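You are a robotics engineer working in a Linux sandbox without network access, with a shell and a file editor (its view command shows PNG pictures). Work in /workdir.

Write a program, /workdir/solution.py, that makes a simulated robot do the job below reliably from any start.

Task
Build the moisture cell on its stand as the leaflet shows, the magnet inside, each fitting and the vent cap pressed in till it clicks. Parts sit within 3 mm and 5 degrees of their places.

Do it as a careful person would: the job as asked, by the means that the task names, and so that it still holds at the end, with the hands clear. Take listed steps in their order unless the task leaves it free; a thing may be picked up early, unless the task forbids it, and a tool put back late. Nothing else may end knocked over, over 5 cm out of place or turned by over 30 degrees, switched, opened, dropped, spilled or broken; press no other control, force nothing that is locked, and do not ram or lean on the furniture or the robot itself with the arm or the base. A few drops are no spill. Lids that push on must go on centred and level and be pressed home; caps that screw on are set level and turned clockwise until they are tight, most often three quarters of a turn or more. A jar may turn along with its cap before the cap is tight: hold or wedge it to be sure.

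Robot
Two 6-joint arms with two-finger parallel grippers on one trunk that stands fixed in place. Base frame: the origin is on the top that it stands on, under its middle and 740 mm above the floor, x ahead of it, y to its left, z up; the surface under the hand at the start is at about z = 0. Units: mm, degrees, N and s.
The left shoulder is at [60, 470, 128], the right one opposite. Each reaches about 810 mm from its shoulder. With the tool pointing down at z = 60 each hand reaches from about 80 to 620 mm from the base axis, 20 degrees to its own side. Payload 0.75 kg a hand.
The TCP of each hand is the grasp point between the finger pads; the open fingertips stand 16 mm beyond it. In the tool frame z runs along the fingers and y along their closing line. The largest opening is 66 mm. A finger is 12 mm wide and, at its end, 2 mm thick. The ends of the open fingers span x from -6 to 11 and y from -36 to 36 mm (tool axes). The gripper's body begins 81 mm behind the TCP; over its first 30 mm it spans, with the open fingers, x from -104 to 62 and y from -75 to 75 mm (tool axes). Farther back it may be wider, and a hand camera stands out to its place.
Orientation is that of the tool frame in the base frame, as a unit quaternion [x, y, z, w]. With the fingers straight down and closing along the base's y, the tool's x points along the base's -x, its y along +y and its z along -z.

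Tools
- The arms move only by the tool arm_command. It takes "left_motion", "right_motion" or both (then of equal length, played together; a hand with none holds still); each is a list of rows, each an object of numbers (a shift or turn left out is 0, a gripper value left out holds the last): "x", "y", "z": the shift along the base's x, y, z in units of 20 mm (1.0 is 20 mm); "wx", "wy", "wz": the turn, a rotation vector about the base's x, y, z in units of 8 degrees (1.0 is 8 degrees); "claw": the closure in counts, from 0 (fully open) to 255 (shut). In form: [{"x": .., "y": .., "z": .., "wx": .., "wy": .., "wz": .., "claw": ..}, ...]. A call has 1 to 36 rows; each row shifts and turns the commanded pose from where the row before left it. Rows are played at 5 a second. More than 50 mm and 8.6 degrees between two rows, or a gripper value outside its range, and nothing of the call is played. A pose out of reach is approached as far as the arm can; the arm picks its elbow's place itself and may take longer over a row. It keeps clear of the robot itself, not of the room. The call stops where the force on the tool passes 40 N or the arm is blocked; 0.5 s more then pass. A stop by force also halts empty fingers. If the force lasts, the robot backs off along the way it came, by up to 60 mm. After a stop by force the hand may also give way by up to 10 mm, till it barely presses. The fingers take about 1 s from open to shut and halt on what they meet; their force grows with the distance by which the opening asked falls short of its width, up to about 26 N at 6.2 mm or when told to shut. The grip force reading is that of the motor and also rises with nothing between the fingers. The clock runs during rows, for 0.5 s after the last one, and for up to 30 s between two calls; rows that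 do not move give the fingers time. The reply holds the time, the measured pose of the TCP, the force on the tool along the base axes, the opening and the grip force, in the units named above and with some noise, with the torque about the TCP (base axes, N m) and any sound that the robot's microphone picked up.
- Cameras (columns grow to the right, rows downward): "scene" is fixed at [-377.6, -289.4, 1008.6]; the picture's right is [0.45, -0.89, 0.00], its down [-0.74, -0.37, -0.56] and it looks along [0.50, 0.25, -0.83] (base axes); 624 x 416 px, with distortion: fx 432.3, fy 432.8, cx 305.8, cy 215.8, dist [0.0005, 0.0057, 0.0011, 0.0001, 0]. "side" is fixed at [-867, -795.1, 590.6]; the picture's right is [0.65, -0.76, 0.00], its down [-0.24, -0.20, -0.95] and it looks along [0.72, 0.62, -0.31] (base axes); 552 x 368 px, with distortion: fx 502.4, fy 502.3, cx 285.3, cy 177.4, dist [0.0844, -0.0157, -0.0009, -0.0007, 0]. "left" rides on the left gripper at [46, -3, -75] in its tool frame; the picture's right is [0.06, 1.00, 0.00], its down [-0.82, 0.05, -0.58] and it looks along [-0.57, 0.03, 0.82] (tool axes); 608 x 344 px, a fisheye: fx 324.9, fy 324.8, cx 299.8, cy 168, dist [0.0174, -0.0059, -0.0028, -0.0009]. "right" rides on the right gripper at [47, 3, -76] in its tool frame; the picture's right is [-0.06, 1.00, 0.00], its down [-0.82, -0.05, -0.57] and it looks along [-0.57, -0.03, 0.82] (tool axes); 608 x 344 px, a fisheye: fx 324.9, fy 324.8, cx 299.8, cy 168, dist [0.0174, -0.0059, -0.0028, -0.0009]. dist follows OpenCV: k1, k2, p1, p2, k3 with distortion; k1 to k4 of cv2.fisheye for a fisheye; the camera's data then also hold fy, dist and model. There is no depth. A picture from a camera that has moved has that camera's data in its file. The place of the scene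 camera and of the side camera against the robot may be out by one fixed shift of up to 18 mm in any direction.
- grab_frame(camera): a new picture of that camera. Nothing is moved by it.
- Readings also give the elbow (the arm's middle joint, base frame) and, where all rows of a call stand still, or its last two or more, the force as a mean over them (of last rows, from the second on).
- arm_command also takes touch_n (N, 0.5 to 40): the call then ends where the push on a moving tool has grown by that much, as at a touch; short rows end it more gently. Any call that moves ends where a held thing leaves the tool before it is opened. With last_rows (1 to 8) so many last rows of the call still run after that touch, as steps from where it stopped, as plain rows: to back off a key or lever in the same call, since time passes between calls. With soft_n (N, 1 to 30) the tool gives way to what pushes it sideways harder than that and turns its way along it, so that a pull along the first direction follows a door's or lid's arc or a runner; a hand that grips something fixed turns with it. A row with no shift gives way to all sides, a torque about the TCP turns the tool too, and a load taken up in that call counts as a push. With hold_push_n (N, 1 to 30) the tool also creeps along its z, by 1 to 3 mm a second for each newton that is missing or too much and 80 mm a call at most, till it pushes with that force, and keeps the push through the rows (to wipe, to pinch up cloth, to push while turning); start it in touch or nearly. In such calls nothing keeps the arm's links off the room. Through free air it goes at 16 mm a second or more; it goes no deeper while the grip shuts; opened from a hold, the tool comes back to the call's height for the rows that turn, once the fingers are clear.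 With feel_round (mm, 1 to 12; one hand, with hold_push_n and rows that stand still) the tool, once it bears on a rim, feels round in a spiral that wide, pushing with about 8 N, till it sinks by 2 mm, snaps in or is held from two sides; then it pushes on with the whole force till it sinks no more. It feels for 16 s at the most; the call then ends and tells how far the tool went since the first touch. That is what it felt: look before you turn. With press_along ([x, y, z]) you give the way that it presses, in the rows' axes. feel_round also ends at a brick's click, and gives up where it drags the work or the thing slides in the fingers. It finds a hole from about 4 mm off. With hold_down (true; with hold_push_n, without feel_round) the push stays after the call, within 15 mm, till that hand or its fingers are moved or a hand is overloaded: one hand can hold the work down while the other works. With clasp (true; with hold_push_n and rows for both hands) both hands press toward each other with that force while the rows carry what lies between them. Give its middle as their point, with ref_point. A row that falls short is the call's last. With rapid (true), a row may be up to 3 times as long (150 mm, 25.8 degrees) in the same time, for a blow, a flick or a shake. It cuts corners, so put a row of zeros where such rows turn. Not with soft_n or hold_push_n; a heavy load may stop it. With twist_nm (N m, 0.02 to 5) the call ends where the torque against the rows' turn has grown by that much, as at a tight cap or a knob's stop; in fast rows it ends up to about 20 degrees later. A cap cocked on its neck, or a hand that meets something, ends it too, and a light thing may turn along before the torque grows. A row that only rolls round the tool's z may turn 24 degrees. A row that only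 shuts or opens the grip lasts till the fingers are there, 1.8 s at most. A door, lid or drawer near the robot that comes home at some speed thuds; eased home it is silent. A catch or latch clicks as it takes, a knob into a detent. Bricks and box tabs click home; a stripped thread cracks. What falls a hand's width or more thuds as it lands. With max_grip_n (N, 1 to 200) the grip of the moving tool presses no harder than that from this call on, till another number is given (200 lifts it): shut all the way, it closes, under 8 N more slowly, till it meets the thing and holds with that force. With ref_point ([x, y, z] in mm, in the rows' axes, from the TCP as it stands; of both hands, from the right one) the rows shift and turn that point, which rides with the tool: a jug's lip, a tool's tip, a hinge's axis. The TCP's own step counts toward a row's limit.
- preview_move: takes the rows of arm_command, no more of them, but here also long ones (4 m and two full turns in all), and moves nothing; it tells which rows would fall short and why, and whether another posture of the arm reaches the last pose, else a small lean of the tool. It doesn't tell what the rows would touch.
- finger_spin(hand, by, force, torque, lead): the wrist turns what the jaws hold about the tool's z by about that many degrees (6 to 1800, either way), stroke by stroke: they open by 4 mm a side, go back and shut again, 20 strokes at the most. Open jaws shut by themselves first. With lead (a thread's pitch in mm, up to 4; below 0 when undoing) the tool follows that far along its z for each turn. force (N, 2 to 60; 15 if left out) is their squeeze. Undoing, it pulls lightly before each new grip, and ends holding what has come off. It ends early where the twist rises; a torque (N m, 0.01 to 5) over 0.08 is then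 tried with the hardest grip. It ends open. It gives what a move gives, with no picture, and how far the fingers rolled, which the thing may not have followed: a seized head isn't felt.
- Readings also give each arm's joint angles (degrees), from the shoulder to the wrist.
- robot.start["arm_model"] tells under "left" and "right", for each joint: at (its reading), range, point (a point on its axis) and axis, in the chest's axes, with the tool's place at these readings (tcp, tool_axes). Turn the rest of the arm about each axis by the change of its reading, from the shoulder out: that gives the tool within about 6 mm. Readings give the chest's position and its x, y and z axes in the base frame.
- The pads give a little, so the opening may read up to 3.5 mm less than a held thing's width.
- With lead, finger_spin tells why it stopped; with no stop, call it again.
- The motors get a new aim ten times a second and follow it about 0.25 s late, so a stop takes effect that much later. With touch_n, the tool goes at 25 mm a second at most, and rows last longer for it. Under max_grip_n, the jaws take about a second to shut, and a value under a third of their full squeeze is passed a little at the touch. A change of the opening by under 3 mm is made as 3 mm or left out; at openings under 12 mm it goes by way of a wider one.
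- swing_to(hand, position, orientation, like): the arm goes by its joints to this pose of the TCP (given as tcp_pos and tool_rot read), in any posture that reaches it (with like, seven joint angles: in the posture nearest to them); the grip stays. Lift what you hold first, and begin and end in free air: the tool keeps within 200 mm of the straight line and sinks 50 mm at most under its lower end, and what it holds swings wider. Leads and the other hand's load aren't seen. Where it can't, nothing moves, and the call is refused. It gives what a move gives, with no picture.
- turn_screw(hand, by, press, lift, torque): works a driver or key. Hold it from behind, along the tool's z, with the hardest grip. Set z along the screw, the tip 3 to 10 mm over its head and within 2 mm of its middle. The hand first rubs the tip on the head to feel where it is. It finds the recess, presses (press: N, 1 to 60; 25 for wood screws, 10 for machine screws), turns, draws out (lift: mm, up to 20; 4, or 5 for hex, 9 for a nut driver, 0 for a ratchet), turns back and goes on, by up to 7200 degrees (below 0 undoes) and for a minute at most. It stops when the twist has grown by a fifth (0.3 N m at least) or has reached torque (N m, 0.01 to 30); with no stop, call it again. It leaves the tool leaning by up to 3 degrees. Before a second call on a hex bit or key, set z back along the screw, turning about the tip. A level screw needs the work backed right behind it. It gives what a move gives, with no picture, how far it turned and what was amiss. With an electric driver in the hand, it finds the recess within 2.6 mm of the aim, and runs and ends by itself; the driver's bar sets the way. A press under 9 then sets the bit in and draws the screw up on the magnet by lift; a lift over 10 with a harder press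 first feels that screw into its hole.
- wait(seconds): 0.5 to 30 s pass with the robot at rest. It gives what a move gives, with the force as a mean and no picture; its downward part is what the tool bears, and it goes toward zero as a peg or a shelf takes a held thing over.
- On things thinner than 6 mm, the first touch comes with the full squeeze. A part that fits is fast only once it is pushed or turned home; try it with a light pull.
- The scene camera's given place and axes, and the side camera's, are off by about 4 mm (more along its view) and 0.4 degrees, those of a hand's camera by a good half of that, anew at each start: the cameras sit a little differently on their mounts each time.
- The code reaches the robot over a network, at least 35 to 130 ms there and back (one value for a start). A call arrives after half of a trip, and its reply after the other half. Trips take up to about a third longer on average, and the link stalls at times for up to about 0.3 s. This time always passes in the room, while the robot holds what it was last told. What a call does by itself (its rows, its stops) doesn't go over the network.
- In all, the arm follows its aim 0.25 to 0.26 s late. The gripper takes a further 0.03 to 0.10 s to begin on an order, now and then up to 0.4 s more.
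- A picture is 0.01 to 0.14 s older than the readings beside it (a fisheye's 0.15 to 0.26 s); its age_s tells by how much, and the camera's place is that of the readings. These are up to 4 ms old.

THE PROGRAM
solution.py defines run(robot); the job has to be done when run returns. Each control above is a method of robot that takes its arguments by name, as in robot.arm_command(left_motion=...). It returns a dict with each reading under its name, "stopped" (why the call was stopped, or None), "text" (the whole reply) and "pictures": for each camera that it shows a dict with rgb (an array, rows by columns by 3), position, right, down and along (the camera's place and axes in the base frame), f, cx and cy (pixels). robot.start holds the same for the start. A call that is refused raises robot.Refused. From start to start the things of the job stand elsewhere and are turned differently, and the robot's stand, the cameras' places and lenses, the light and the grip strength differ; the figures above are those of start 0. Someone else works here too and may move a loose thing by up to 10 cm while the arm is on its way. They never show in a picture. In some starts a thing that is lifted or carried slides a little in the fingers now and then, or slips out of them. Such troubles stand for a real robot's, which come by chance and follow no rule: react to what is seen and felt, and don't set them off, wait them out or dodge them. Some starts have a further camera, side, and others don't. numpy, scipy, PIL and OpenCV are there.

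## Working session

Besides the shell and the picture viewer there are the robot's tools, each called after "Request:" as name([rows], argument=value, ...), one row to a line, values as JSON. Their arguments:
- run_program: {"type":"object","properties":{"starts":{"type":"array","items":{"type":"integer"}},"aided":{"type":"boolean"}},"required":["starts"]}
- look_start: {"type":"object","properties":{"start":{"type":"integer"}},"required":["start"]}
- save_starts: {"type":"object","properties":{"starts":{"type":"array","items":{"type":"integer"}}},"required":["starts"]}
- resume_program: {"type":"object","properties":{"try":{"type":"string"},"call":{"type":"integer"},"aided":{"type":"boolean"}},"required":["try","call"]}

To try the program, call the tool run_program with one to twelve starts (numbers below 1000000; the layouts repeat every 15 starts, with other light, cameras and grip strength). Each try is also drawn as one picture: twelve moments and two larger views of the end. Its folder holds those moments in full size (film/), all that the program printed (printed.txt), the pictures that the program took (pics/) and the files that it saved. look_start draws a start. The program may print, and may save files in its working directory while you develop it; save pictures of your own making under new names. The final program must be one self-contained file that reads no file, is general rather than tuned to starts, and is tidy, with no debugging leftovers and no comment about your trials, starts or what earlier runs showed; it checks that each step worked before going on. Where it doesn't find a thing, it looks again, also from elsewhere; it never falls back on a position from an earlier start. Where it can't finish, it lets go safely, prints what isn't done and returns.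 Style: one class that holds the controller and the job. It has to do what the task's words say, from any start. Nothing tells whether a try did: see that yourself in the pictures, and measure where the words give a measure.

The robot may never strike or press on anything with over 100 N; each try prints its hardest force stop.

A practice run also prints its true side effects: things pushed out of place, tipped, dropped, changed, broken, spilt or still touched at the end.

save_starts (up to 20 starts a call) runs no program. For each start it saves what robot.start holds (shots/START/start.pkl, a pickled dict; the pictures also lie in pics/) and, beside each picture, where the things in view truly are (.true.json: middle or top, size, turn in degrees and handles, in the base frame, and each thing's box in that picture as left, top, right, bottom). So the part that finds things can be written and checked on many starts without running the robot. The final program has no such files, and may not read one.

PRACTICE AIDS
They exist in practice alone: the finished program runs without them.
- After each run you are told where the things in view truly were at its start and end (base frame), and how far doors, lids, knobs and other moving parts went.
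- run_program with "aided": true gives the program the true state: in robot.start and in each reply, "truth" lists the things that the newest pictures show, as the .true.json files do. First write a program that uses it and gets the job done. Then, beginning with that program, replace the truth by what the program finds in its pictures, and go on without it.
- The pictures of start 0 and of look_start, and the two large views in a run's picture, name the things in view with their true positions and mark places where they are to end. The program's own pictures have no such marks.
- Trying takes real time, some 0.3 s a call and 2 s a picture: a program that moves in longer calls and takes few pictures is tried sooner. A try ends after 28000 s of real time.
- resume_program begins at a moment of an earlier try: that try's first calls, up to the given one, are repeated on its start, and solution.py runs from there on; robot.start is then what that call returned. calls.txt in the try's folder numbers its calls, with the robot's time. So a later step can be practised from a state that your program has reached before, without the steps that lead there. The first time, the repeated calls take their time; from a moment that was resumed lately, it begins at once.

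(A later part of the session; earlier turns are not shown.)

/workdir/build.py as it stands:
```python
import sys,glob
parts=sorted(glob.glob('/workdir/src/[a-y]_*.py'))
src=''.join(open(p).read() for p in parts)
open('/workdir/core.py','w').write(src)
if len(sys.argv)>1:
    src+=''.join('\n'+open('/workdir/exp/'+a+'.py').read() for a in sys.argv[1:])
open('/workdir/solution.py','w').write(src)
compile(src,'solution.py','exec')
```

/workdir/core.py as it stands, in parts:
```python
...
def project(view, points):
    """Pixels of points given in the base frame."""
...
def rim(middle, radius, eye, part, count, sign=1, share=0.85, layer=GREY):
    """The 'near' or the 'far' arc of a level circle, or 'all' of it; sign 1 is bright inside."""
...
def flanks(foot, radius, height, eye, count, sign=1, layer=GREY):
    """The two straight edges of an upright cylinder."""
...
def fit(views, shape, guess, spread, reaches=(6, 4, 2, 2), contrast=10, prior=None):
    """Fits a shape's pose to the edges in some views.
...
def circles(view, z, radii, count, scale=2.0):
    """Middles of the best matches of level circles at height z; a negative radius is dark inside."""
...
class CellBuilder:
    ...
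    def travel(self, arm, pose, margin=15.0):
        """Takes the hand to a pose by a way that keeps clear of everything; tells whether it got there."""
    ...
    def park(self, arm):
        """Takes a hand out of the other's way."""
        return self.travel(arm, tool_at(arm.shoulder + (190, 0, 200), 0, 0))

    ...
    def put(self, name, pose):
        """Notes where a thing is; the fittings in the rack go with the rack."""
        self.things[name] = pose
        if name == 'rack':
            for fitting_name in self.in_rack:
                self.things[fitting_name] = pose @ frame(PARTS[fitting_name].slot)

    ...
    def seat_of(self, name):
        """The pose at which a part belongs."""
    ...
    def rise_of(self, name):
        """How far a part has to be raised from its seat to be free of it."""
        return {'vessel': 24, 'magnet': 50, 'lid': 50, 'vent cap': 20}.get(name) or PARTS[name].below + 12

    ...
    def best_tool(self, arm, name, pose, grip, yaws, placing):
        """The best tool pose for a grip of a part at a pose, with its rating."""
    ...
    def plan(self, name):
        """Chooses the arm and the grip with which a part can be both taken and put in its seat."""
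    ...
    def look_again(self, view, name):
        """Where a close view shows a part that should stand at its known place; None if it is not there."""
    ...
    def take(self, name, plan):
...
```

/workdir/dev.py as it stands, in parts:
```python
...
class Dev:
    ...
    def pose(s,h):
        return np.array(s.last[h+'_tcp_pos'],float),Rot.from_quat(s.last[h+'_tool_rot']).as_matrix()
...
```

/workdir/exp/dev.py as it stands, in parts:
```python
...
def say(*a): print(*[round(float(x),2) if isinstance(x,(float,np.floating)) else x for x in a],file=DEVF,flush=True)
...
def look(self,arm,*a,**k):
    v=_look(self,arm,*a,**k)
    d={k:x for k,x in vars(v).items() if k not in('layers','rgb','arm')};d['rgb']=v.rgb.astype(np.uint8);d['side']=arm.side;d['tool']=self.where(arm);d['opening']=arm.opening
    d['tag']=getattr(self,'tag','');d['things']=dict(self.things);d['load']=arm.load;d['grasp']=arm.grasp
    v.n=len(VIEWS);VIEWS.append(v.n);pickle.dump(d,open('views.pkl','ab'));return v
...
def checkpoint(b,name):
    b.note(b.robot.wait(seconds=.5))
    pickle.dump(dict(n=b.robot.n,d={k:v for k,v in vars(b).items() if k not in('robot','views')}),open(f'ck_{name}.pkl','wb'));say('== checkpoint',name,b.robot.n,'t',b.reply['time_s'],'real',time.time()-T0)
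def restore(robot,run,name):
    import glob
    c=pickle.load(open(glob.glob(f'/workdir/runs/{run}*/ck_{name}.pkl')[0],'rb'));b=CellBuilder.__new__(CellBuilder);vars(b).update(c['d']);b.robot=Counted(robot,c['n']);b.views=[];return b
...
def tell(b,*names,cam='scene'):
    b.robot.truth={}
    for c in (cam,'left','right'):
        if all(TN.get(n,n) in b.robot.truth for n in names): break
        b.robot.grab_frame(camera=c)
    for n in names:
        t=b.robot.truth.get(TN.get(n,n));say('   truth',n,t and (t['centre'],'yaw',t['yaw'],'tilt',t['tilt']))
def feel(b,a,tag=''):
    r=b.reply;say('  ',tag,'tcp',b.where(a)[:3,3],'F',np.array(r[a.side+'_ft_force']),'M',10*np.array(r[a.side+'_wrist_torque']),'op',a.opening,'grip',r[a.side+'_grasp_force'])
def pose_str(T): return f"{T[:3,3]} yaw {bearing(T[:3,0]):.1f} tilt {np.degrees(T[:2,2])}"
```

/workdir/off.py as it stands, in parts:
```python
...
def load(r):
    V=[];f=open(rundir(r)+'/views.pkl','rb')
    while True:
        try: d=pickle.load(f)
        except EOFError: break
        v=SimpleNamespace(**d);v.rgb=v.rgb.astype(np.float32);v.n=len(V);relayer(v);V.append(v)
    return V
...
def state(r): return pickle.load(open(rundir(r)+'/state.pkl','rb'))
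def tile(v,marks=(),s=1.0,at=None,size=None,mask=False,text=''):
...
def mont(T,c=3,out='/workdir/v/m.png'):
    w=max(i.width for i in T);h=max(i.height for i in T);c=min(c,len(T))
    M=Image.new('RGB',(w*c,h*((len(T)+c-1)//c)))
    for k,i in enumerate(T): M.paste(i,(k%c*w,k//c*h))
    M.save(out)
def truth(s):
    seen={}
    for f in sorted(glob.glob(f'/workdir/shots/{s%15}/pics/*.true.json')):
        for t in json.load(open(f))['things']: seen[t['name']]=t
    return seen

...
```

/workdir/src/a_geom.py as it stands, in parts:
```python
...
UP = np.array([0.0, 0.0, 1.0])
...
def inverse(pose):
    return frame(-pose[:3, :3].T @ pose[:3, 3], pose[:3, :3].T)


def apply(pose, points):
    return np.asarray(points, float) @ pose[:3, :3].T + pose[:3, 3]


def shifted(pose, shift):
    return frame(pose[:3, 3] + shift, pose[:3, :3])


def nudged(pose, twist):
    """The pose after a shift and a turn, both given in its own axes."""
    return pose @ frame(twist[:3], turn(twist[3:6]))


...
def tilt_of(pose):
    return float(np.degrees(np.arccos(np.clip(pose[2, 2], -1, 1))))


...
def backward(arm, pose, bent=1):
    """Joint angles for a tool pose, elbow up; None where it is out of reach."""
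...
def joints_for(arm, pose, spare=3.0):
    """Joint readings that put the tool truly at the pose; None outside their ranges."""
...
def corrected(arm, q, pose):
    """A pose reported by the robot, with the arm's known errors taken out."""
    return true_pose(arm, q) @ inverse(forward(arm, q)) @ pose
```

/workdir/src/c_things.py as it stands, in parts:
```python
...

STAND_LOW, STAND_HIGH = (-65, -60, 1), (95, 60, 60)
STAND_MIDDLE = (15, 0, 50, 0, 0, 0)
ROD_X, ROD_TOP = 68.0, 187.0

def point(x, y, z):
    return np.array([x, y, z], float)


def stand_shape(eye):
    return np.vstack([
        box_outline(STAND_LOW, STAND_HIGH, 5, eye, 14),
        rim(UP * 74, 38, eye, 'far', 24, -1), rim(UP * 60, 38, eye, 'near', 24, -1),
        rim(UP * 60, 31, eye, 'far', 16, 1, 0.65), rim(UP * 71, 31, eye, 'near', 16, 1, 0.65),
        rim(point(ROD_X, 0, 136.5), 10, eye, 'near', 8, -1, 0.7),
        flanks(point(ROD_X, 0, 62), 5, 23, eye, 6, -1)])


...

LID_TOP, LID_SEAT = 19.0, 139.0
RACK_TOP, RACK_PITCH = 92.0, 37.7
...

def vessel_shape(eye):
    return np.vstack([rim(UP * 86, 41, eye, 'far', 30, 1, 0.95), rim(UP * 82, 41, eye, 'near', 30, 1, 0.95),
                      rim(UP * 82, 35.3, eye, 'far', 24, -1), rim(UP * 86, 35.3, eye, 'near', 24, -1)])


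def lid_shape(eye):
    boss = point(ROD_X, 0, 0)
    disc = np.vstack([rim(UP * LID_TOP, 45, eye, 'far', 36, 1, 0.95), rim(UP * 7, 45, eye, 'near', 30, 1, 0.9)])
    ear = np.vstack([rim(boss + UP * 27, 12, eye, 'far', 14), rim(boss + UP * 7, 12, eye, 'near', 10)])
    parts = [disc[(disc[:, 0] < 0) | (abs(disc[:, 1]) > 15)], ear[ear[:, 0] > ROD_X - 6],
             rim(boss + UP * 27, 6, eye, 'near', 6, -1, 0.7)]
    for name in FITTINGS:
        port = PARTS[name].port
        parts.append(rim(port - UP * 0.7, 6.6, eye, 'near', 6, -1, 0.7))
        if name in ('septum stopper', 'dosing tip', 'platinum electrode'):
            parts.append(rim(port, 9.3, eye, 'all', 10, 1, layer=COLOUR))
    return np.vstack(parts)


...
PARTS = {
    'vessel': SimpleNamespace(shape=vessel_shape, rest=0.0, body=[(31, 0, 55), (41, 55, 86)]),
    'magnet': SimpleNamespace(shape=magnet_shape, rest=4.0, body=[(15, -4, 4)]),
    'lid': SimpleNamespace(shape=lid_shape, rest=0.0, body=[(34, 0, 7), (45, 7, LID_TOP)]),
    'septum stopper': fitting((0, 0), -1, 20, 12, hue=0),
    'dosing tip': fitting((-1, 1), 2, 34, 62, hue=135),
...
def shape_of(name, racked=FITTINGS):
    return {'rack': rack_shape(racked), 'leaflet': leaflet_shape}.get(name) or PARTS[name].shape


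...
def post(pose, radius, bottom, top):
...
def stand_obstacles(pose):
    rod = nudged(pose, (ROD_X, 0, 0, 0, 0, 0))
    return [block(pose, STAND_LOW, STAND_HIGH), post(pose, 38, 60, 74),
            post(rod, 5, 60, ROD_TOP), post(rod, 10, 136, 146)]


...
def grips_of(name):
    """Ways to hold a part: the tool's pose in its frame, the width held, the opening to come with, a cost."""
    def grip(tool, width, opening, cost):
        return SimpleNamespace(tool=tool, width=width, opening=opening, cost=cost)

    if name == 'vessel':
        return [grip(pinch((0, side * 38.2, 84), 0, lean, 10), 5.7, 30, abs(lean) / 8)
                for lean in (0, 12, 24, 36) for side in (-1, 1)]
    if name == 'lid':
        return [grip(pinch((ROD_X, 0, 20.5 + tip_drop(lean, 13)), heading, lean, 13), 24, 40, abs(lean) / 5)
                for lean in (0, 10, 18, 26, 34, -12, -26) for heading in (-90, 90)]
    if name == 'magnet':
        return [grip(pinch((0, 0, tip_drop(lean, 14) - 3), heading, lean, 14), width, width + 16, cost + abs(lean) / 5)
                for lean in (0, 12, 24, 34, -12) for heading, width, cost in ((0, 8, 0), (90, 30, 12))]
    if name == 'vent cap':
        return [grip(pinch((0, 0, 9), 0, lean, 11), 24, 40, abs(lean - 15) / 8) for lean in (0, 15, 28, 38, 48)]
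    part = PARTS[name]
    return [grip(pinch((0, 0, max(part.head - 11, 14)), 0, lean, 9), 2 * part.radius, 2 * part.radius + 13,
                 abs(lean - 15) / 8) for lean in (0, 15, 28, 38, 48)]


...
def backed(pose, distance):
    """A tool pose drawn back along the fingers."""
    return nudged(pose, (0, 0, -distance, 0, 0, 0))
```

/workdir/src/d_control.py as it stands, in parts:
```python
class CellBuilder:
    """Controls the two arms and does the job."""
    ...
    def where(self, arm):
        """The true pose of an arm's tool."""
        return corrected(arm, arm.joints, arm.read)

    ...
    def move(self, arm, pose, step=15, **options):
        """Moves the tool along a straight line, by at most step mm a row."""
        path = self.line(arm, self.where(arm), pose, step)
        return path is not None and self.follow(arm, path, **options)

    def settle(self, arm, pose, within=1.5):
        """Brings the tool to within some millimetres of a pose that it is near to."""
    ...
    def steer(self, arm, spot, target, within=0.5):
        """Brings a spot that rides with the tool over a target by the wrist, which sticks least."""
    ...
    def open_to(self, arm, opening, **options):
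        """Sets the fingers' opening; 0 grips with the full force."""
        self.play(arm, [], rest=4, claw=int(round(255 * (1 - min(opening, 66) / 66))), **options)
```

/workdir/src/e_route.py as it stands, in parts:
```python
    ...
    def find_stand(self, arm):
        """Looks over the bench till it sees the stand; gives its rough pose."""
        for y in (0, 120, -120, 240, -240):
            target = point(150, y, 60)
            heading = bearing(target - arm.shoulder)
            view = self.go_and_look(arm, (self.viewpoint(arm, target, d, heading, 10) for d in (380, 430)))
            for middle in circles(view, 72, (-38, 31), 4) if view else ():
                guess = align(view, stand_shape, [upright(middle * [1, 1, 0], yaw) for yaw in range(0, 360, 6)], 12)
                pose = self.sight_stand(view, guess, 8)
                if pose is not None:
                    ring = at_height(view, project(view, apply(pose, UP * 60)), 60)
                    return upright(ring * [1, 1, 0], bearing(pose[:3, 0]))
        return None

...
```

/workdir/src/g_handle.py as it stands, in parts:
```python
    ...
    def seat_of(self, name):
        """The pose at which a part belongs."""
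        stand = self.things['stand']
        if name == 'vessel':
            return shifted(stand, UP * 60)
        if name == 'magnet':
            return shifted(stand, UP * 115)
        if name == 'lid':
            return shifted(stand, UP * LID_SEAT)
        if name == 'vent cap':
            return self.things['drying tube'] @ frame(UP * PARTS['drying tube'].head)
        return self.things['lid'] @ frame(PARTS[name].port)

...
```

View /workdir/v/m.png

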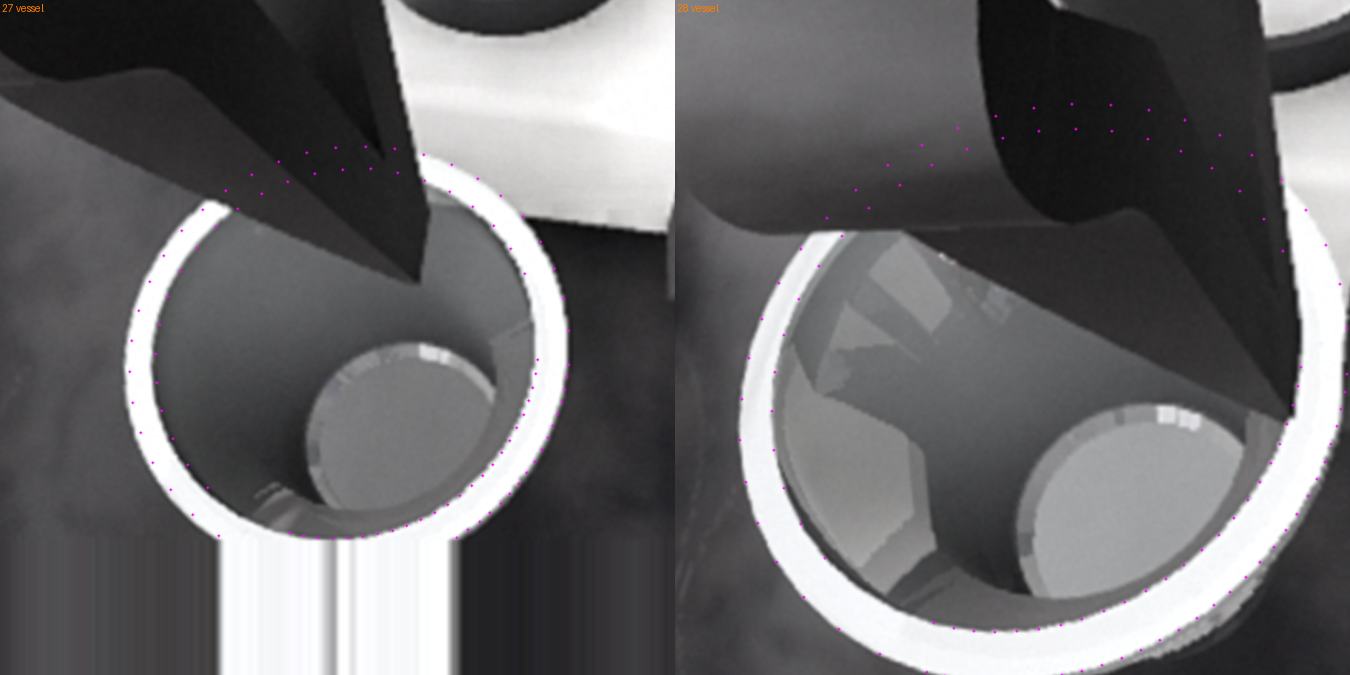

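```bash
cd /workdir && grep -h "^cal" runs/01[01]*/dev.txt | cut -c1-150; python3 - <<'E'
import sys;sys.path.insert(0,'/workdir')
from off import *
for s in (1,2):
  for k,t in truth(s).items(): print(k,{a:b for a,b in t.items() if a not in('name','box')})
E
```

```text
cal left 9 9 q [ 0.0  0.2  0.4  0.0 -3.0  1.6] sh [-0.0  0.0 -0.9] mt [-0.0 -0.1 -3.2 -0.4  0.0  0.0] rms [  5.6  10.7   8.5   1.5   2.5   1.5] stand 
cal right 9 9 q [-0.2  0.4 -0.8  0.3 -0.3  0.5] sh [ 0.1 -2.3 -2.9] mt [-2.3  2.2 -7.5  0.2 -0.2 -0.1] rms [ 4.3  7.9  6.7  1.5  2.0  1.2] stand [ 160
cal left 9 9 q [ 0.0 -0.1 -0.6 -0.5 -0.0 -0.2] sh [-0.0 -0.0 -4.2] mt [ 1.8  1.4 -0.1 -0.5 -0.0 -0.1] rms [ 2.4  3.3  6.4  2.5  2.7  1.3] stand [ 157.
cal right 9 9 q [ 1.5  0.4 -0.6 -3.9 -1.1 -1.7] sh [-0.4 -0.2 -2.0] mt [-2.5  1.7 -7.1  0.1  0.4  0.3] rms [ 2.0  3.0  5.6  2.2  2.7  1.3] stand [ 158
titration vessel {'centre': [162.0, 133.0, 43.0], 'size': [82.0, 82.0, 86.0], 'yaw': -59.0, 'tilt': 0, 'foot_top_z': [0.0, 86.0]}
cell lid {'centre': [39.0, 287.0, 14.0], 'size': [90.0, 125.0, 27.0], 'yaw': 179.0, 'tilt': 0, 'foot_top_z': [0.0, 27.0]}
stirring magnet {'centre': [-3.0, -192.0, 4.0], 'size': [30.0, 8.0, 8.0], 'yaw': 91.0, 'tilt': 0, 'foot_top_z': [0.0, 8.0]}
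septum stopper {'centre': [169.0, -194.0, 96.0], 'size': [16.0, 16.0, 32.0], 'yaw': 82.0, 'tilt': 0, 'foot_top_z': [80.0, 112.0]}
dosing tip {'centre': [153.0, -306.0, 78.0], 'size': [16.0, 16.0, 96.0], 'yaw': 82.0, 'tilt': 0, 'foot_top_z': [30.0, 126.0]}
drain tip {'centre': [163.0, -231.0, 72.0], 'size': [16.0, 16.0, 108.0], 'yaw': 82.0, 'tilt': 0, 'foot_top_z': [18.0, 126.0]}
platinum electrode {'centre': [174.0, -157.0, 85.0], 'size': [16.0, 16.0, 118.0], 'yaw': 82.0, 'tilt': 0, 'foot_top_z': [26.0, 144.0]}
drying tube {'centre': [158.0, -269.0, 128.0], 'size': [22.0, 22.0, 96.0], 'yaw': 82.0, 'tilt': 0, 'foot_top_z': [80.0, 176.0]}
vent cap {'centre': [246.0, -259.0, 12.0], 'size': [24.0, 24.0, 23.0], 'yaw': 63.0, 'tilt': 0, 'foot_top_z': [0.0, 23.0]}
fitting holder {'centre': [163.0, -231.0, 46.0], 'size': [210.0, 70.0, 92.0], 'yaw': -98.0, 'tilt': 0, 'foot_top_z': [0.0, 92.0]}
leaflet {'centre': [451.0, 220.0, 133.0], 'size': [420.0, 193.0, 265.0], 'yaw': -70.0, 'tilt': 0, 'foot_top_z': [0.0, 265.0]}
small parts holder {'centre': [60.0, -225.0, 11.0], 'size': [120.0, 50.0, 22.0], 'yaw': -90.0, 'tilt': 0, 'foot_top_z': [0.0, 22.0]}
bottle cap {'centre': [725.0, 507.0, 227.0], 'size': [34.0, 34.0, 27.0], 'yaw': -93.0, 'tilt': 0, 'foot_top_z': [213.0, 240.0]}
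titration vessel {'centre': [127.0, 130.0, 43.0], 'size': [82.0, 82.0, 86.0], 'yaw': -23.0, 'tilt': 0, 'foot_top_z': [0.0, 86.0]}
cell lid {'centre': [121.0, 284.0, 14.0], 'size': [90.0, 125.0, 27.0], 'yaw': -100.0, 'tilt': 0, 'foot_top_z': [0.0, 27.0]}
stirring magnet {'centre': [18.0, -260.0, 16.0], 'size': [30.0, 8.0, 8.0], 'yaw': -174.0, 'tilt': 0, 'foot_top_z': [12.0, 20.0]}
septum stopper {'centre': [167.0, -282.0, 96.0], 'size': [16.0, 16.0, 32.0], 'yaw': 121.0, 'tilt': 0, 'foot_top_z': [80.0, 112.0]}
dosing tip {'centre': [225.0, -379.0, 78.0], 'size': [16.0, 16.0, 96.0], 'yaw': 121.0, 'tilt': 0, 'foot_top_z': [30.0, 126.0]}
drain tip {'centre': [186.0, -314.0, 72.0], 'size': [16.0, 16.0, 108.0], 'yaw': 121.0, 'tilt': 0, 'foot_top_z': [18.0, 126.0]}
platinum electrode {'centre': [147.0, -249.0, 85.0], 'size': [16.0, 16.0, 118.0], 'yaw': 121.0, 'tilt': 0, 'foot_top_z': [26.0, 144.0]}
drying tube {'centre': [205.0, -346.0, 128.0], 'size': [22.0, 22.0, 96.0], 'yaw': 121.0, 'tilt': 0, 'foot_top_z': [80.0, 176.0]}
vent cap {'centre': [92.0, -145.0, 12.0], 'size': [24.0, 24.0, 23.0], 'yaw': -86.0, 'tilt': 0, 'foot_top_z': [0.0, 23.0]}
fitting holder {'centre': [186.0, -314.0, 46.0], 'size': [210.0, 70.0, 92.0], 'yaw': -59.0, 'tilt': 0, 'foot_top_z': [0.0, 92.0]}
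leaflet {'centre': [405.0, 223.0, 133.0], 'size': [420.0, 193.0, 265.0], 'yaw': -83.0, 'tilt': 0, 'foot_top_z': [0.0, 265.0]}
small parts holder {'centre': [33.0, -260.0, 11.0], 'size': [120.0, 50.0, 22.0], 'yaw': -59.0, 'tilt': 0, 'foot_top_z': [0.0, 22.0]}
bottle cap {'centre': [725.0, 507.0, 227.0], 'size': [34.0, 34.0, 27.0], 'yaw': -93.0, 'tilt': 0, 'foot_top_z': [213.0, 240.0]}
```

```bash
cd /workdir && python3 - <<'E'
import re
s=open('src/c_things.py').read()
a=s.index('def vessel_shape');b=s.index('def lid_shape')
s=s[:a]+'''def vessel_shape(eye):
    return np.vstack([rim(UP * 85, 42, eye, 'all', 60), rim(UP * 85, 36.5, eye, 'all', 48, -1)])


'''+s[b:]
s=s.replace("side * 38.2, 84","side * 39, 84")
open('src/c_things.py','w').write(s)
E
cat > exp/e5.py <<'E'
def inhand(b,a,spread=(2,2,2,3,3,3),reaches=(14,8,4,2)):
    v=b.look(a);P=b.where(a)@a.grasp;f=fit([v],PARTS[a.load].shape,P,spread,reaches)
    say('  inhand',v.n,pose_str(P),'->',pose_str(f.pose),f.match,f.sight);a.grasp=inverse(b.where(a))@f.pose;return v
def hover(b,a,name,yaws=range(0,360,10)):
    g=SimpleNamespace(**vars(a.grip));g.tool=inverse(a.grasp)
    r,tool=b.best_tool(a,name,b.seat_of(name),g,yaws,True);seat=tool@a.grasp
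    say('hover',name,r,joints_for(a,tool),b.travel(a,shifted(tool,UP*b.rise_of(name))))
    return seat
def run(robot):
    b=restore(robot,'012','lifted');L,R=b.arms['left'],b.arms['right'];a=L
    b.tag='vessel';inhand(b,a,(3,3,3,1,1,0))
    seat=hover(b,a,'vessel');inhand(b,a,(3,3,3,1,1,0))
    tool=seat@inverse(a.grasp)
    b.settle(a,shifted(tool,UP*20),1);feel(b,a,'hover');tell(b,'vessel');say('  believed',pose_str(b.where(a)@a.grasp))
    for dz in (8,3,0,-3):
        b.move(a,shifted(tool,UP*dz),4,learn=False);feel(b,a,f'down{dz}');tell(b,'vessel');say('  believed',pose_str(b.where(a)@a.grasp))
    b.move(a,tool,4,learn=False)
    b.open_to(a,22);a.load=None;b.put('vessel',seat);b.move(a,backed(tool,55),8);tell(b,'vessel');b.look_again(b.look(a),'vessel')
    b.park(a);checkpoint(b,'vessel')
    b.tag='magnet';plan=b.plan('magnet');a=plan.arm
    say('plan',a.side,plan.rating,joints_for(a,plan.tool),'lean',180-tilt_of(plan.tool),plan.grip.width)
    say(b.take('magnet',plan));feel(b,a,'lifted');tell(b,'magnet');inhand(b,a)
    seat=hover(b,a,'magnet');inhand(b,a);tool=seat@inverse(a.grasp)
    b.settle(a,shifted(tool,UP*45),1.5);b.move(a,tool,8);feel(b,a,'in');tell(b,'magnet');b.look(a)
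    b.open_to(a,a.grip.width+7);a.load=None;b.things.pop('magnet');b.look(a);b.move(a,backed(tool,55),8);b.look(a);tell(b,'magnet','vessel')
    b.park(a);checkpoint(b,'magnet')
    b.tag='lid';plan=b.plan('lid');a=plan.arm
    say('plan',a.side,plan.rating,joints_for(a,plan.tool),'lean',180-tilt_of(plan.tool),plan.grip.width)
    say(b.take('lid',plan));feel(b,a,'lifted');tell(b,'lid');inhand(b,a,(2,2,2,6,6,3))
    seat=hover(b,a,'lid',(0,));inhand(b,a,(2,2,2,6,6,3));tell(b,'lid');checkpoint(b,'lidhover')
E
python3 build.py dev e5
```

```text
(no output)
```

Request:
resume_program(try="012_start1", call=69, aided=true)

```text
start 1: the program ran to its end; ended at 264 s after 68 calls; force stops 0; side effects: cell lid is still touched; picture: runs/013_start1/film.png
truly, at the start (base frame, mm): titration vessel middle [162.0, 133.0, 43.0], turned -59.0 degrees; cell lid middle [39.0, 287.0, 14.0], turned 179.0 degrees; stirring magnet middle [-3.0, -192.0, 4.0], turned 91.0 degrees; septum stopper middle [169.0, -194.0, 96.0], turned 82.0 degrees; dosing tip middle [153.0, -306.0, 78.0], turned 82.0 degrees; drain tip middle [163.0, -231.0, 72.0], turned 82.0 degrees; platinum electrode middle [174.0, -157.0, 85.0], turned 82.0 degrees; drying tube middle [158.0, -269.0, 128.0], turned 82.0 degrees; vent cap middle [246.0, -259.0, 12.0], turned 63.0 degrees; fitting holder middle [163.0, -231.0, 46.0], turned -98.0 degrees; leaflet middle [451.0, 220.0, 133.0], turned -70.0 degrees; small parts holder middle [60.0, -225.0, 11.0], turned -90.0 degrees; bottle cap middle [725.0, 507.0, 227.0], turned -93.0 degrees
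truly, at the end (base frame, mm): titration vessel middle [155.0, -1.0, 105.0], turned -64.0 degrees; cell lid middle [172.0, -4.0, 196.0], turned -89.0 degrees; stirring magnet middle [157.0, 2.0, 70.0], turned -74.0 degrees; septum stopper middle [169.0, -194.0, 96.0], turned 82.0 degrees; dosing tip middle [153.0, -306.0, 78.0], turned 82.0 degrees; drain tip middle [163.0, -231.0, 72.0], turned 82.0 degrees; platinum electrode middle [174.0, -157.0, 85.0], turned 82.0 degrees; drying tube middle [158.0, -269.0, 128.0], turned 82.0 degrees; vent cap middle [246.0, -259.0, 12.0], turned 63.0 degrees; fitting holder middle [163.0, -231.0, 46.0], turned -98.0 degrees; leaflet middle [451.0, 220.0, 133.0], turned -70.0 degrees; small parts holder middle [60.0, -225.0, 11.0], turned -90.0 degrees
```

```bash
cd /workdir && cat runs/013_start1/dev.txt; python3 off.py 013 -s 0.75 -c 3
```

```text
  inhand 0 [ 150.3  133.3   24.5] yaw -16.2 tilt [ 0.3 -0.0] -> [ 151.1  130.8   23.7] yaw -16.2 tilt [ 0.1  0.0] 1.0 0.44
hover vessel 30.36 [-84.9  25.3  68.9   4.0  85.0   3.7] True
  inhand 1 [147.5  -0.4  82.6] yaw -19.9 tilt [-0.1 -0.0] -> [147.5  -0.5  81.3] yaw -19.9 tilt [-0.1  0.1] 0.71 0.47
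   hover tcp [108.4  -2.4 175.9] F [-1.3  5.1 -2.1] M [ 0.9 -0.3  0.2] op 4.5 grip 30.8
   truth vessel ([156.0, -1.0, 123.0], 'yaw', -65.0, 'tilt', 0)
  believed [147.1  -1.4  79.3] yaw -20.4 tilt [-0.1 -0.0]
   down8 tcp [107.9  -2.5 162.3] F [ 0.1 -2.1  1.0] M [ 1.1  0.2 -0.1] op 4.5 grip 30.6
   truth vessel ([155.0, -1.0, 109.0], 'yaw', -65.0, 'tilt', 0)
  believed [146.5  -1.5  65.7] yaw -20.5 tilt [-0.0 -0.1]
   down3 tcp [107.5  -2.9 158.0] F [-0.1 -2.5  4.4] M [ 1.0 -1.0 -0.4] op 4.5 grip 31.1
   truth vessel ([155.0, -1.0, 105.0], 'yaw', -65.0, 'tilt', 0)
  believed [145.9  -1.8  61.3] yaw -20.3 tilt [ 0.1 -0.0]
   down0 tcp [106.4  -2.9 157.7] F [-0.8 -4.0  8.9] M [ 2.3 -0.3  0.2] op 4.5 grip 30.6
   truth vessel ([154.0, -1.0, 105.0], 'yaw', -65.0, 'tilt', 1)
  believed [144.7  -2.0  60.9] yaw -20.3 tilt [ 0.1  0.0]
   down-3 tcp [106.2  -3.0 157.8] F [-2.0 -1.2 10.4] M [ 3.0  0.2  0.6] op 4.5 grip 31.1
   truth vessel ([154.0, -1.0, 105.0], 'yaw', -65.0, 'tilt', 1)
  believed [144.5  -2.1  61.0] yaw -20.3 tilt [ 0.1  0.0]
   truth vessel ([155.0, -1.0, 105.0], 'yaw', -64.0, 'tilt', 0)
  again vessel [-1.1  0.1  1.6] match 0.67 sight 0.59 view 2
== checkpoint vessel 89 t 175.8 real 111.52
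plan right 53.52 [104.4   3.2 129.9  -1.5  44.5  15.4] lean 0.0 8
  again magnet [-1.2 -2.8  1.2] match 0.57 sight 1.0 view 3
  grip miss [-0.1  0.2  0.5  0.2  0.1  0.0] moved [ 0.3 -0.1 -0.5 -0.0  0.2 -0.0] op 7.2
True
   lifted tcp [ -13.7 -192.1   68.5] F [ 0.0  0.0 -3.2] M [ 0.9  0.3 -0.4] op 7.2 grip 31.1
   truth magnet ([-4.0, -193.0, 55.0], 'yaw', 91.0, 'tilt', 0)
  inhand 4 [ -13.6 -195.2   56.1] yaw 90.5 tilt [-0.1  0.1] -> [ -13.7 -196.0   56.5] yaw 90.1 tilt [-0.1 -0.6] 0.62 0.23
hover magnet 28.73 [ 80.3  27.1  70.3  -1.9  80.9 -18.2] True
  inhand 5 [149.2  -1.8 163.8] yaw 99.7 tilt [ 0.6  0.1] -> [149.5  -2.3 164.5] yaw 99.3 tilt [ 0.7 -0.9] 0.75 0.27
   in tcp [ 148.4    1.9  124.1] F [-0.6  0.0  2.3] M [-0.7 -0.2  0.5] op 7.2 grip 31.2
   truth magnet ([158.0, 1.0, 111.0], 'yaw', 100.0, 'tilt', 2)
   truth magnet ([157.0, 2.0, 70.0], 'yaw', -74.0, 'tilt', 180)
   truth vessel ([155.0, -1.0, 105.0], 'yaw', -64.0, 'tilt', 0)
== checkpoint magnet 121 t 232.0 real 156.78
plan left 58.49 [-98.4  -8.1 139.4   4.2  47.8  81.9] lean 0.0 24
  again lid [-0.5  2.4 -0.8] match 0.92 sight 0.72 view 9
  grip miss [-0.1  0.6 -0.6 -0.3 -0.0  0.2] moved [-0.4 -0.3  0.6  0.0  0.0 -0.0] op 22.6
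True
   lifted tcp [  28.2  236.7   84.9] F [-0.3 -0.1 -3.7] M [-1.1  0.5 -0.4] op 22.6 grip 30.6
   truth lid ([39.0, 286.0, 63.0], 'yaw', 179.0, 'tilt', 0)
  inhand 10 [  32.7  304.5   47.8] yaw -91.0 tilt [-0.4 -0.0] -> [  33.0  304.2   48.5] yaw -91.0 tilt [-0.6 -0.5] 0.92 0.67
hover lid 29.22 [-73.2  30.8  55.9   4.8  92.1  15.4] True
  inhand 11 [146.0  -5.7 181.6] yaw 0.3 tilt [-0.7  0.2] -> [145.3  -5.8 181.4] yaw 0.3 tilt [-0.7  0.3] 0.74 0.67
   truth lid ([171.0, -4.0, 196.0], 'yaw', -89.0, 'tilt', 0)
== checkpoint lidhover 137 t 264.2 real 182.69
```

View /workdir/v/m.png

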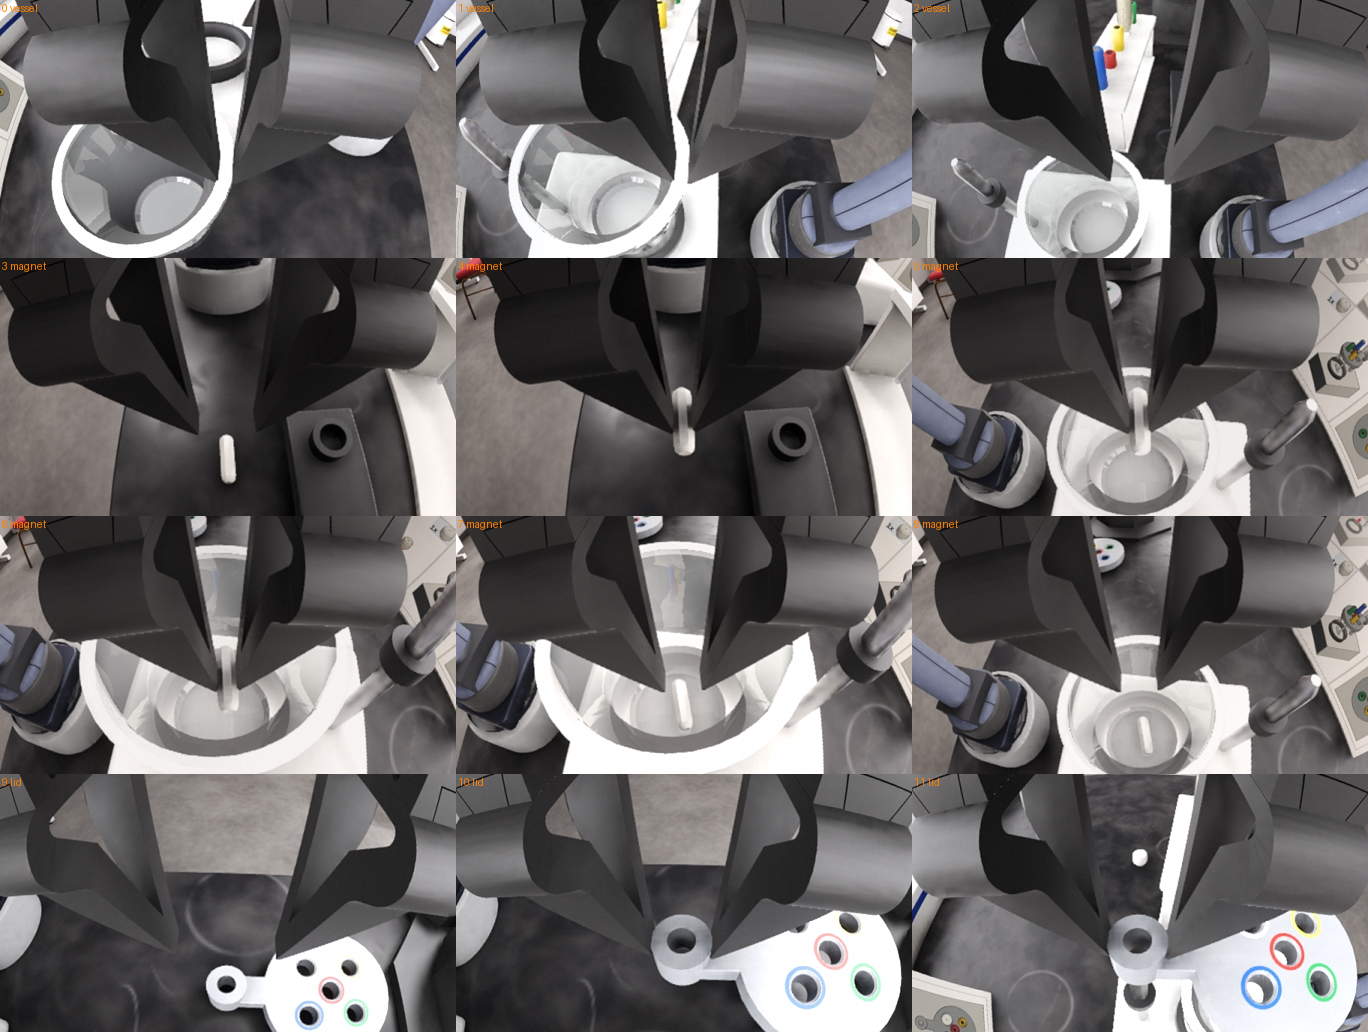

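```bash
cd /workdir && cat > /tmp/a.py <<'E'
import sys;sys.path.insert(0,'/workdir')
from off import *
V=load('012');st=state('012')
for v in V:
    a=st['arms'][v.side];v.pose=nudged(corrected(a,v.joints,v.reported),a.mount)
np.set_printoptions(precision=2)
for name in ('lid','rack','vessel','vent cap','magnet'):
  for side in ('left','right'):
    P=st['things'][name];sh=shape_of(name)
    vs=[v for v in V if v.load is None and v.side==side and (lambda f:f.sight>.5 and f.match>.5)(fit([v],sh,P,(3,3,3,0,0,2),(4,3,2)))]
    if len(vs)<2: continue
    f=fit(vs,sh,P,(5,5,5,0,0,2),(4,3,2,2));print(name,side,[v.n for v in vs],f.pose[:3,3],f.match)
    print('   single z:',np.array([fit([v],sh,f.pose,(9,9,9,0,0,2),(4,3,2,2)).pose[2,3] for v in vs]))
E
python3 /tmp/a.py
```

```text
lid left [3, 13] [ 32.40 303.76  -1.55] 0.887719298245614
   single z: [-2.39 -2.38]
lid right [14, 19, 20, 23] [ 30.92 304.18  -1.85] 0.7019027484143763
   single z: [-1.09 -2.30 -0.91 -1.52]
rack left [1, 3, 5, 9] [ 153.80 -234.32   -1.06] 0.5114854517611026
   single z: [-2.43 -6.24 -5.59 -3.00]
rack right [15, 16, 17, 20, 25, 26] [ 154.09 -233.70   -1.24] 0.5160818713450293
   single z: [-3.85 -1.18 -2.70 -2.75 -3.43 -3.30]
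vessel left [0, 1, 2, 3, 6, 7, 8, 10, 13, 27] [154.38 131.68  -1.60] 0.7605985037406484
   single z: [ 0.44  0.60  0.54  1.32 -0.70 -0.75 -0.34  0.77 -1.04 -0.00]
vessel right [14, 15, 17, 18, 19, 20, 21, 22, 23] [154.00 131.03  -0.09] 0.751500600240096
   single z: [ 1.11  6.37 -0.10 -0.16 -0.97  0.38  1.02  1.45  0.79]
vent cap left [0, 1, 2, 4, 9] [ 237.12 -260.51    6.91] 0.8125
   single z: [ 6.79  7.14  6.93  8.02  6.73]
vent cap right [15, 25] [ 238.26 -261.39    4.75] 0.71875
   single z: [ 2.10  6.51]
magnet left [0, 2, 3, 4, 5, 6, 8, 10] [ -12.79 -193.68    2.26] 0.8875
   single z: [ 3.42  3.43  1.96  3.18  2.74  4.18  6.39  2.45]
magnet right [20, 21, 23, 26] [ -11.62 -194.19    4.59] 0.9583333333333334
   single z: [ 7.56  9.04  9.77  8.13]
```

```bash
cd /workdir && python3 - <<'E'
s=open('src/c_things.py').read()
s=s.replace("STAND_LOW, STAND_HIGH = (-65, -60, 1), (95, 60, 60)","DECK = 62.0\nSTAND_LOW, STAND_HIGH = (-65, -60, 3), (95, 60, DECK)")
s=s.replace("STAND_MIDDLE = (15, 0, 50, 0, 0, 0)","STAND_MIDDLE = (15, 0, 52, 0, 0, 0)").replace("68.0, 187.0","68.0, 189.0")
s=s.replace("""rim(UP * 74, 38, eye, 'far', 24, -1), rim(UP * 60, 38, eye, 'near', 24, -1),
        rim(UP * 60, 31, eye, 'far', 16, 1, 0.65), rim(UP * 71, 31, eye, 'near', 16, 1, 0.65),
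        rim(point(ROD_X, 0, 136.5), 10, eye, 'near', 8, -1, 0.7),
        flanks(point(ROD_X, 0, 62), 5, 23, eye, 6, -1)])""","""rim(UP * 76, 38, eye, 'far', 24, -1), rim(UP * DECK, 38, eye, 'near', 24, -1),
        rim(UP * DECK, 31, eye, 'far', 16, 1, 0.65), rim(UP * 73, 31, eye, 'near', 16, 1, 0.65),
        rim(point(ROD_X, 0, 138.5), 10, eye, 'near', 8, -1, 0.7),
        flanks(point(ROD_X, 0, 64), 5, 23, eye, 6, -1)])""")
s=s.replace("19.0, 139.0","19.0, 141.0")
s=s.replace("post(pose, 38, 60, 74),\n            post(rod, 5, 60, ROD_TOP), post(rod, 10, 136, 146)]","post(pose, 38, DECK, 76),\n            post(rod, 5, DECK, ROD_TOP), post(rod, 10, 138, 148)]")
open('src/c_things.py','w').write(s)
s=open('src/e_route.py').read()
s=s.replace("project(view, apply(pose, UP * 60)), 60)","project(view, apply(pose, UP * DECK)), DECK)").replace("circles(view, 72,","circles(view, 74,")
open('src/e_route.py','w').write(s)
s=open('src/g_handle.py').read()
s=s.replace("shifted(stand, UP * 60)","shifted(stand, UP * DECK)").replace("UP * 115","UP * 113")
open('src/g_handle.py','w').write(s)
s=open('exp/dev.py').read()
s+='''
_play=CellBuilder.play
def play(self,arm,*a,**k):
    r=_play(self,arm,*a,**k);p=self.reply
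    pickle.dump(dict(n=self.robot.n,side=arm.side,tag=getattr(self,'tag',''),aim=backward(arm,arm.aim),q=arm.joints,read=arm.read,F=p.get(arm.side+'_mean force',p[arm.side+'_ft_force']),M=p[arm.side+'_wrist_torque'],ok=r),open('plays.pkl','ab'));return r
CellBuilder.play=play
def inhand(b,a,spread=(2,2,2,3,3,3),reaches=(14,8,4,2)):
    v=b.look(a);P=b.where(a)@a.grasp;f=fit([v],PARTS[a.load].shape,P,spread,reaches)
    say('  inhand',v.n,pose_str(P),'->',pose_str(f.pose),f.match,f.sight);a.grasp=inverse(b.where(a))@f.pose;return v
def hover(b,a,name,yaws=range(0,360,10)):
    g=SimpleNamespace(**vars(a.grip));g.tool=inverse(a.grasp)
    r,tool=b.best_tool(a,name,b.seat_of(name),g,yaws,True);seat=tool@a.grasp
    say('hover',name,r,joints_for(a,tool),b.travel(a,shifted(tool,UP*b.rise_of(name))))
    return seat
'''
open('exp/dev.py','w').write(s)
E
cat > exp/e6.py <<'E'
def run(robot):
    b=restore(robot,'013','lidhover');L,R=b.arms['left'],b.arms['right'];a=L
    for x in (L,R): x.shift=x.shift+UP*2
    b.things['vessel']=b.seat_of('vessel')
    b.tag='lid';seat=b.seat_of('lid');tool=seat@inverse(a.grasp)
    b.settle(a,shifted(tool,UP*46),1);spot=apply(a.grasp,(ROD_X,0,7))
    say(b.steer(a,spot,apply(seat,(ROD_X,0,0))));feel(b,a,'hover');tell(b,'lid');say('  believed',pose_str(b.where(a)@a.grasp));b.look(a)
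    for dz in (33,20,9,3,0,-3):
        b.move(a,shifted(tool,UP*dz),4,learn=False);feel(b,a,f'down{dz}');tell(b,'lid');say('  believed',pose_str(b.where(a)@a.grasp))
    b.look(a)
    b.move(a,tool,4,learn=False)
    b.open_to(a,36);a.load=None;b.put('lid',seat);b.move(a,backed(tool,55),8);tell(b,'lid');b.look_again(b.look(a),'lid')
    b.park(a);checkpoint(b,'lid')
    name=b.tag='septum stopper';plan=b.plan(name);a=plan.arm
    say('plan',a.side,plan.rating,joints_for(a,plan.tool),'lean',180-tilt_of(plan.tool),plan.grip.width)
    say(b.take(name,plan));feel(b,a,'lifted');tell(b,name);inhand(b,a,(2,2,2,3,3,0))
    seat=hover(b,a,name);v=inhand(b,a,(2,2,2,3,3,0));b.look_again(v,'lid');tell(b,name);checkpoint(b,'redhover')
E
python3 build.py dev e6
```

```text
(no output)
```

Request:
resume_program(try="013_start1", call=137, aided=true)

```text
start 1: the program ran to its end; ended at 319 s after 40 calls; force stops 0; side effects: cell septum is still touched; picture: runs/014_start1/film.png
truly, at the start (base frame, mm): titration vessel middle [162.0, 133.0, 43.0], turned -59.0 degrees; cell lid middle [39.0, 287.0, 14.0], turned 179.0 degrees; stirring magnet middle [-3.0, -192.0, 4.0], turned 91.0 degrees; septum stopper middle [169.0, -194.0, 96.0], turned 82.0 degrees; dosing tip middle [153.0, -306.0, 78.0], turned 82.0 degrees; drain tip middle [163.0, -231.0, 72.0], turned 82.0 degrees; platinum electrode middle [174.0, -157.0, 85.0], turned 82.0 degrees; drying tube middle [158.0, -269.0, 128.0], turned 82.0 degrees; vent cap middle [246.0, -259.0, 12.0], turned 63.0 degrees; fitting holder middle [163.0, -231.0, 46.0], turned -98.0 degrees; leaflet middle [451.0, 220.0, 133.0], turned -70.0 degrees; small parts holder middle [60.0, -225.0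, 11.0], turned -90.0 degrees; bottle cap middle [725.0, 507.0, 227.0], turned -93.0 degrees
truly, at the end (base frame, mm): titration vessel middle [155.0, -1.0, 105.0], turned -64.0 degrees; cell lid middle [173.0, 0.0, 154.0], turned -90.0 degrees; stirring magnet middle [157.0, 2.0, 70.0], turned -74.0 degrees; septum stopper middle [153.0, 2.0, 186.0], turned 80.0 degrees; dosing tip middle [153.0, -306.0, 78.0], turned 82.0 degrees; drain tip middle [163.0, -231.0, 72.0], turned 82.0 degrees; platinum electrode middle [174.0, -157.0, 85.0], turned 82.0 degrees; drying tube middle [158.0, -269.0, 128.0], turned 82.0 degrees; vent cap middle [246.0, -259.0, 12.0], turned 63.0 degrees; fitting holder middle [163.0, -231.0, 46.0], turned -98.0 degrees; small parts holder middle [60.0, -225.0, 11.0], turned -90.0 degrees; leaflet middle [451.0, 220.0, 133.0], turned -70.0 degrees
```

```bash
cd /workdir && cat runs/014_start1/dev.txt; python3 off.py 014 -s 0.75 -c 3
```

```text
0.33
   hover tcp [214.2  -5.2 224.6] F [  4.3 -11.9   3.9] M [ 0.1  0.1  0.5] op 22.6 grip 31.1
   truth lid ([173.0, 0.0, 200.0], 'yaw', -90.0, 'tilt', 0)
  believed [146.3  -1.5 187.3] yaw -0.4 tilt [-0.2 -0.1]
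   down33 tcp [214.3  -4.5 212.3] F [  2.1 -10.3   1.5] M [ 0.4  0.1 -0.8] op 22.6 grip 30.6
   truth lid ([173.0, 0.0, 188.0], 'yaw', -90.0, 'tilt', 0)
  believed [146.3  -1.1 175.2] yaw -0.4 tilt [ 0.0  0.2]
   down20 tcp [214.4  -4.9 200.7] F [  3.3 -11.1   2.6] M [ 0.7 -0.5  0.3] op 22.6 grip 31.0
   truth lid ([173.0, 0.0, 176.0], 'yaw', -90.0, 'tilt', 0)
  believed [146.3  -1.7 163.9] yaw -0.2 tilt [ 0.2  0.2]
   down9 tcp [214.6  -4.8 190.1] F [ 2.3 -9.2  3.0] M [ 1.0  0.2  0.0] op 22.6 grip 31.1
   truth lid ([173.0, 0.0, 166.0], 'yaw', -90.0, 'tilt', 1)
  believed [146.5  -1.4 153.3] yaw -0.3 tilt [ 0.2  0.2]
   down3 tcp [214.7  -4.6 184.0] F [  2.6 -10.0   0.0] M [ 0.2  0.1  0.8] op 22.6 grip 30.9
   truth lid ([173.0, 0.0, 160.0], 'yaw', -90.0, 'tilt', 1)
  believed [146.8  -1.5 146.8] yaw -0.2 tilt [-0.0  0.5]
   down0 tcp [214.7  -4.9 178.8] F [ 0.1  0.2  2.4] M [ 1.0  0.2  0.0] op 22.6 grip 31.1
   truth lid ([173.0, 0.0, 155.0], 'yaw', -90.0, 'tilt', 0)
  believed [146.7  -1.6 141.9] yaw -0.3 tilt [ 0.2  0.3]
   down-3 tcp [214.7  -4.9 178.6] F [ 1.4 -1.7  9.4] M [ 2.3  1.5  0.7] op 22.6 grip 30.7
   truth lid ([173.0, 0.0, 155.0], 'yaw', -90.0, 'tilt', 0)
  believed [146.7  -1.6 141.7] yaw -0.3 tilt [ 0.2  0.3]
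   truth lid ([173.0, 0.0, 154.0], 'yaw', -90.0, 'tilt', 0)
  again lid [ 0.2  0.0  0.8] match 0.51 sight 0.73 view 2
== checkpoint lid 163 t 294.4 real 119.78
plan right 49.93 [ 70.8  -7.0 120.1  -1.5  64.4  -9.5] lean 0.0 16.0
  again septum stopper [ 0.6  1.0  0.4] match 0.68 sight 0.47 view 3
  grip miss [-0.1 -0.6  0.1 -0.1 -0.1  0.3] moved [-0.5  0.4 -0.2 -0.1 -0.1 -0.0] op 14.5
True
   lifted tcp [ 160.7 -192.4  139.9] F [-1.0  0.3 -3.6] M [ 0.4 -0.4 -0.3] op 14.5 grip 30.8
   truth septum stopper ([169.0, -194.0, 121.0], 'yaw', 82.0, 'tilt', 0)
  inhand 4 [ 160.2 -195.4  117.0] yaw -98.2 tilt [-0.1 -0.3] -> [ 160.3 -195.8  115.8] yaw -98.2 tilt [-0.6 -2.0] 0.75 0.21
hover septum stopper 27.39 [79.8 27.6 58.8 -1.2 93.0  2.4] True
  inhand 5 [ 144.2    0.2  180.8] yaw -100.5 tilt [-0.2  0.2] -> [143.3  -0.5 181.5] yaw -100.5 tilt [-0.0  1.7] 0.38 0.25
  again lid [-0.3 -0.5  0.4] match 0.53 sight 0.46 view 5
   truth septum stopper ([153.0, 2.0, 186.0], 'yaw', 80.0, 'tilt', 2)
== checkpoint redhover 177 t 319.2 real 140.85
```

View /workdir/v/m.png

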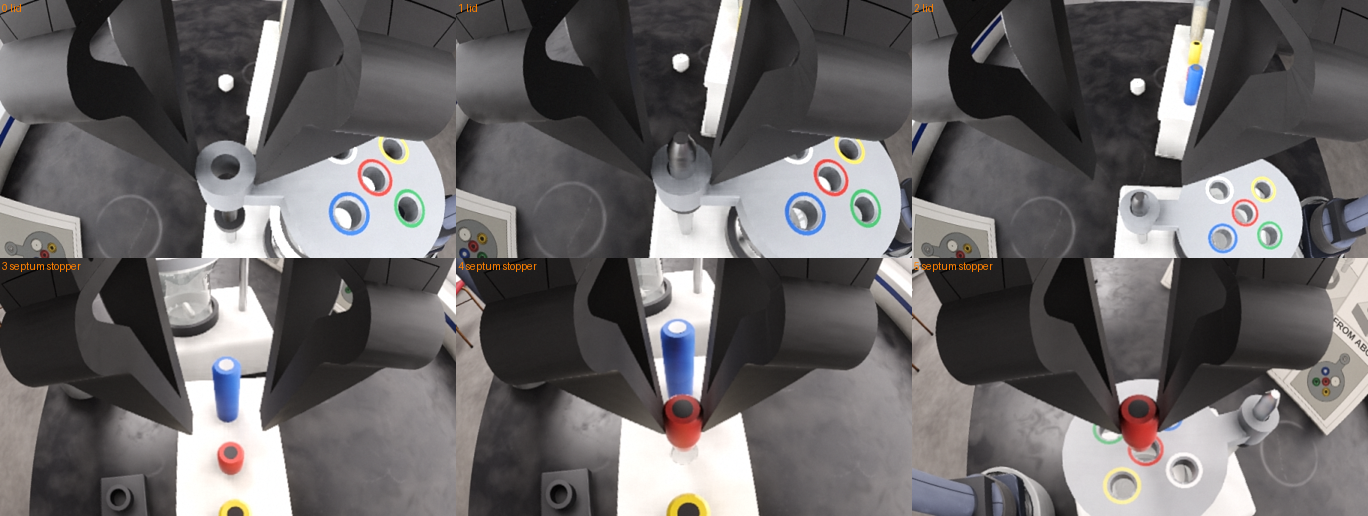

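```bash
cd /workdir && cat > /tmp/a.py <<'E'
import sys;sys.path.insert(0,'/workdir')
from off import *
V=load('014')
mont([tile(V[3],s=4,at=apply(V[3].things['septum stopper'],UP*15),size=170),tile(V[5],s=4,at=apply(V[5].things['lid'],UP*30),size=170)],2)
E
python3 /tmp/a.py
```

```text
(no output)
```

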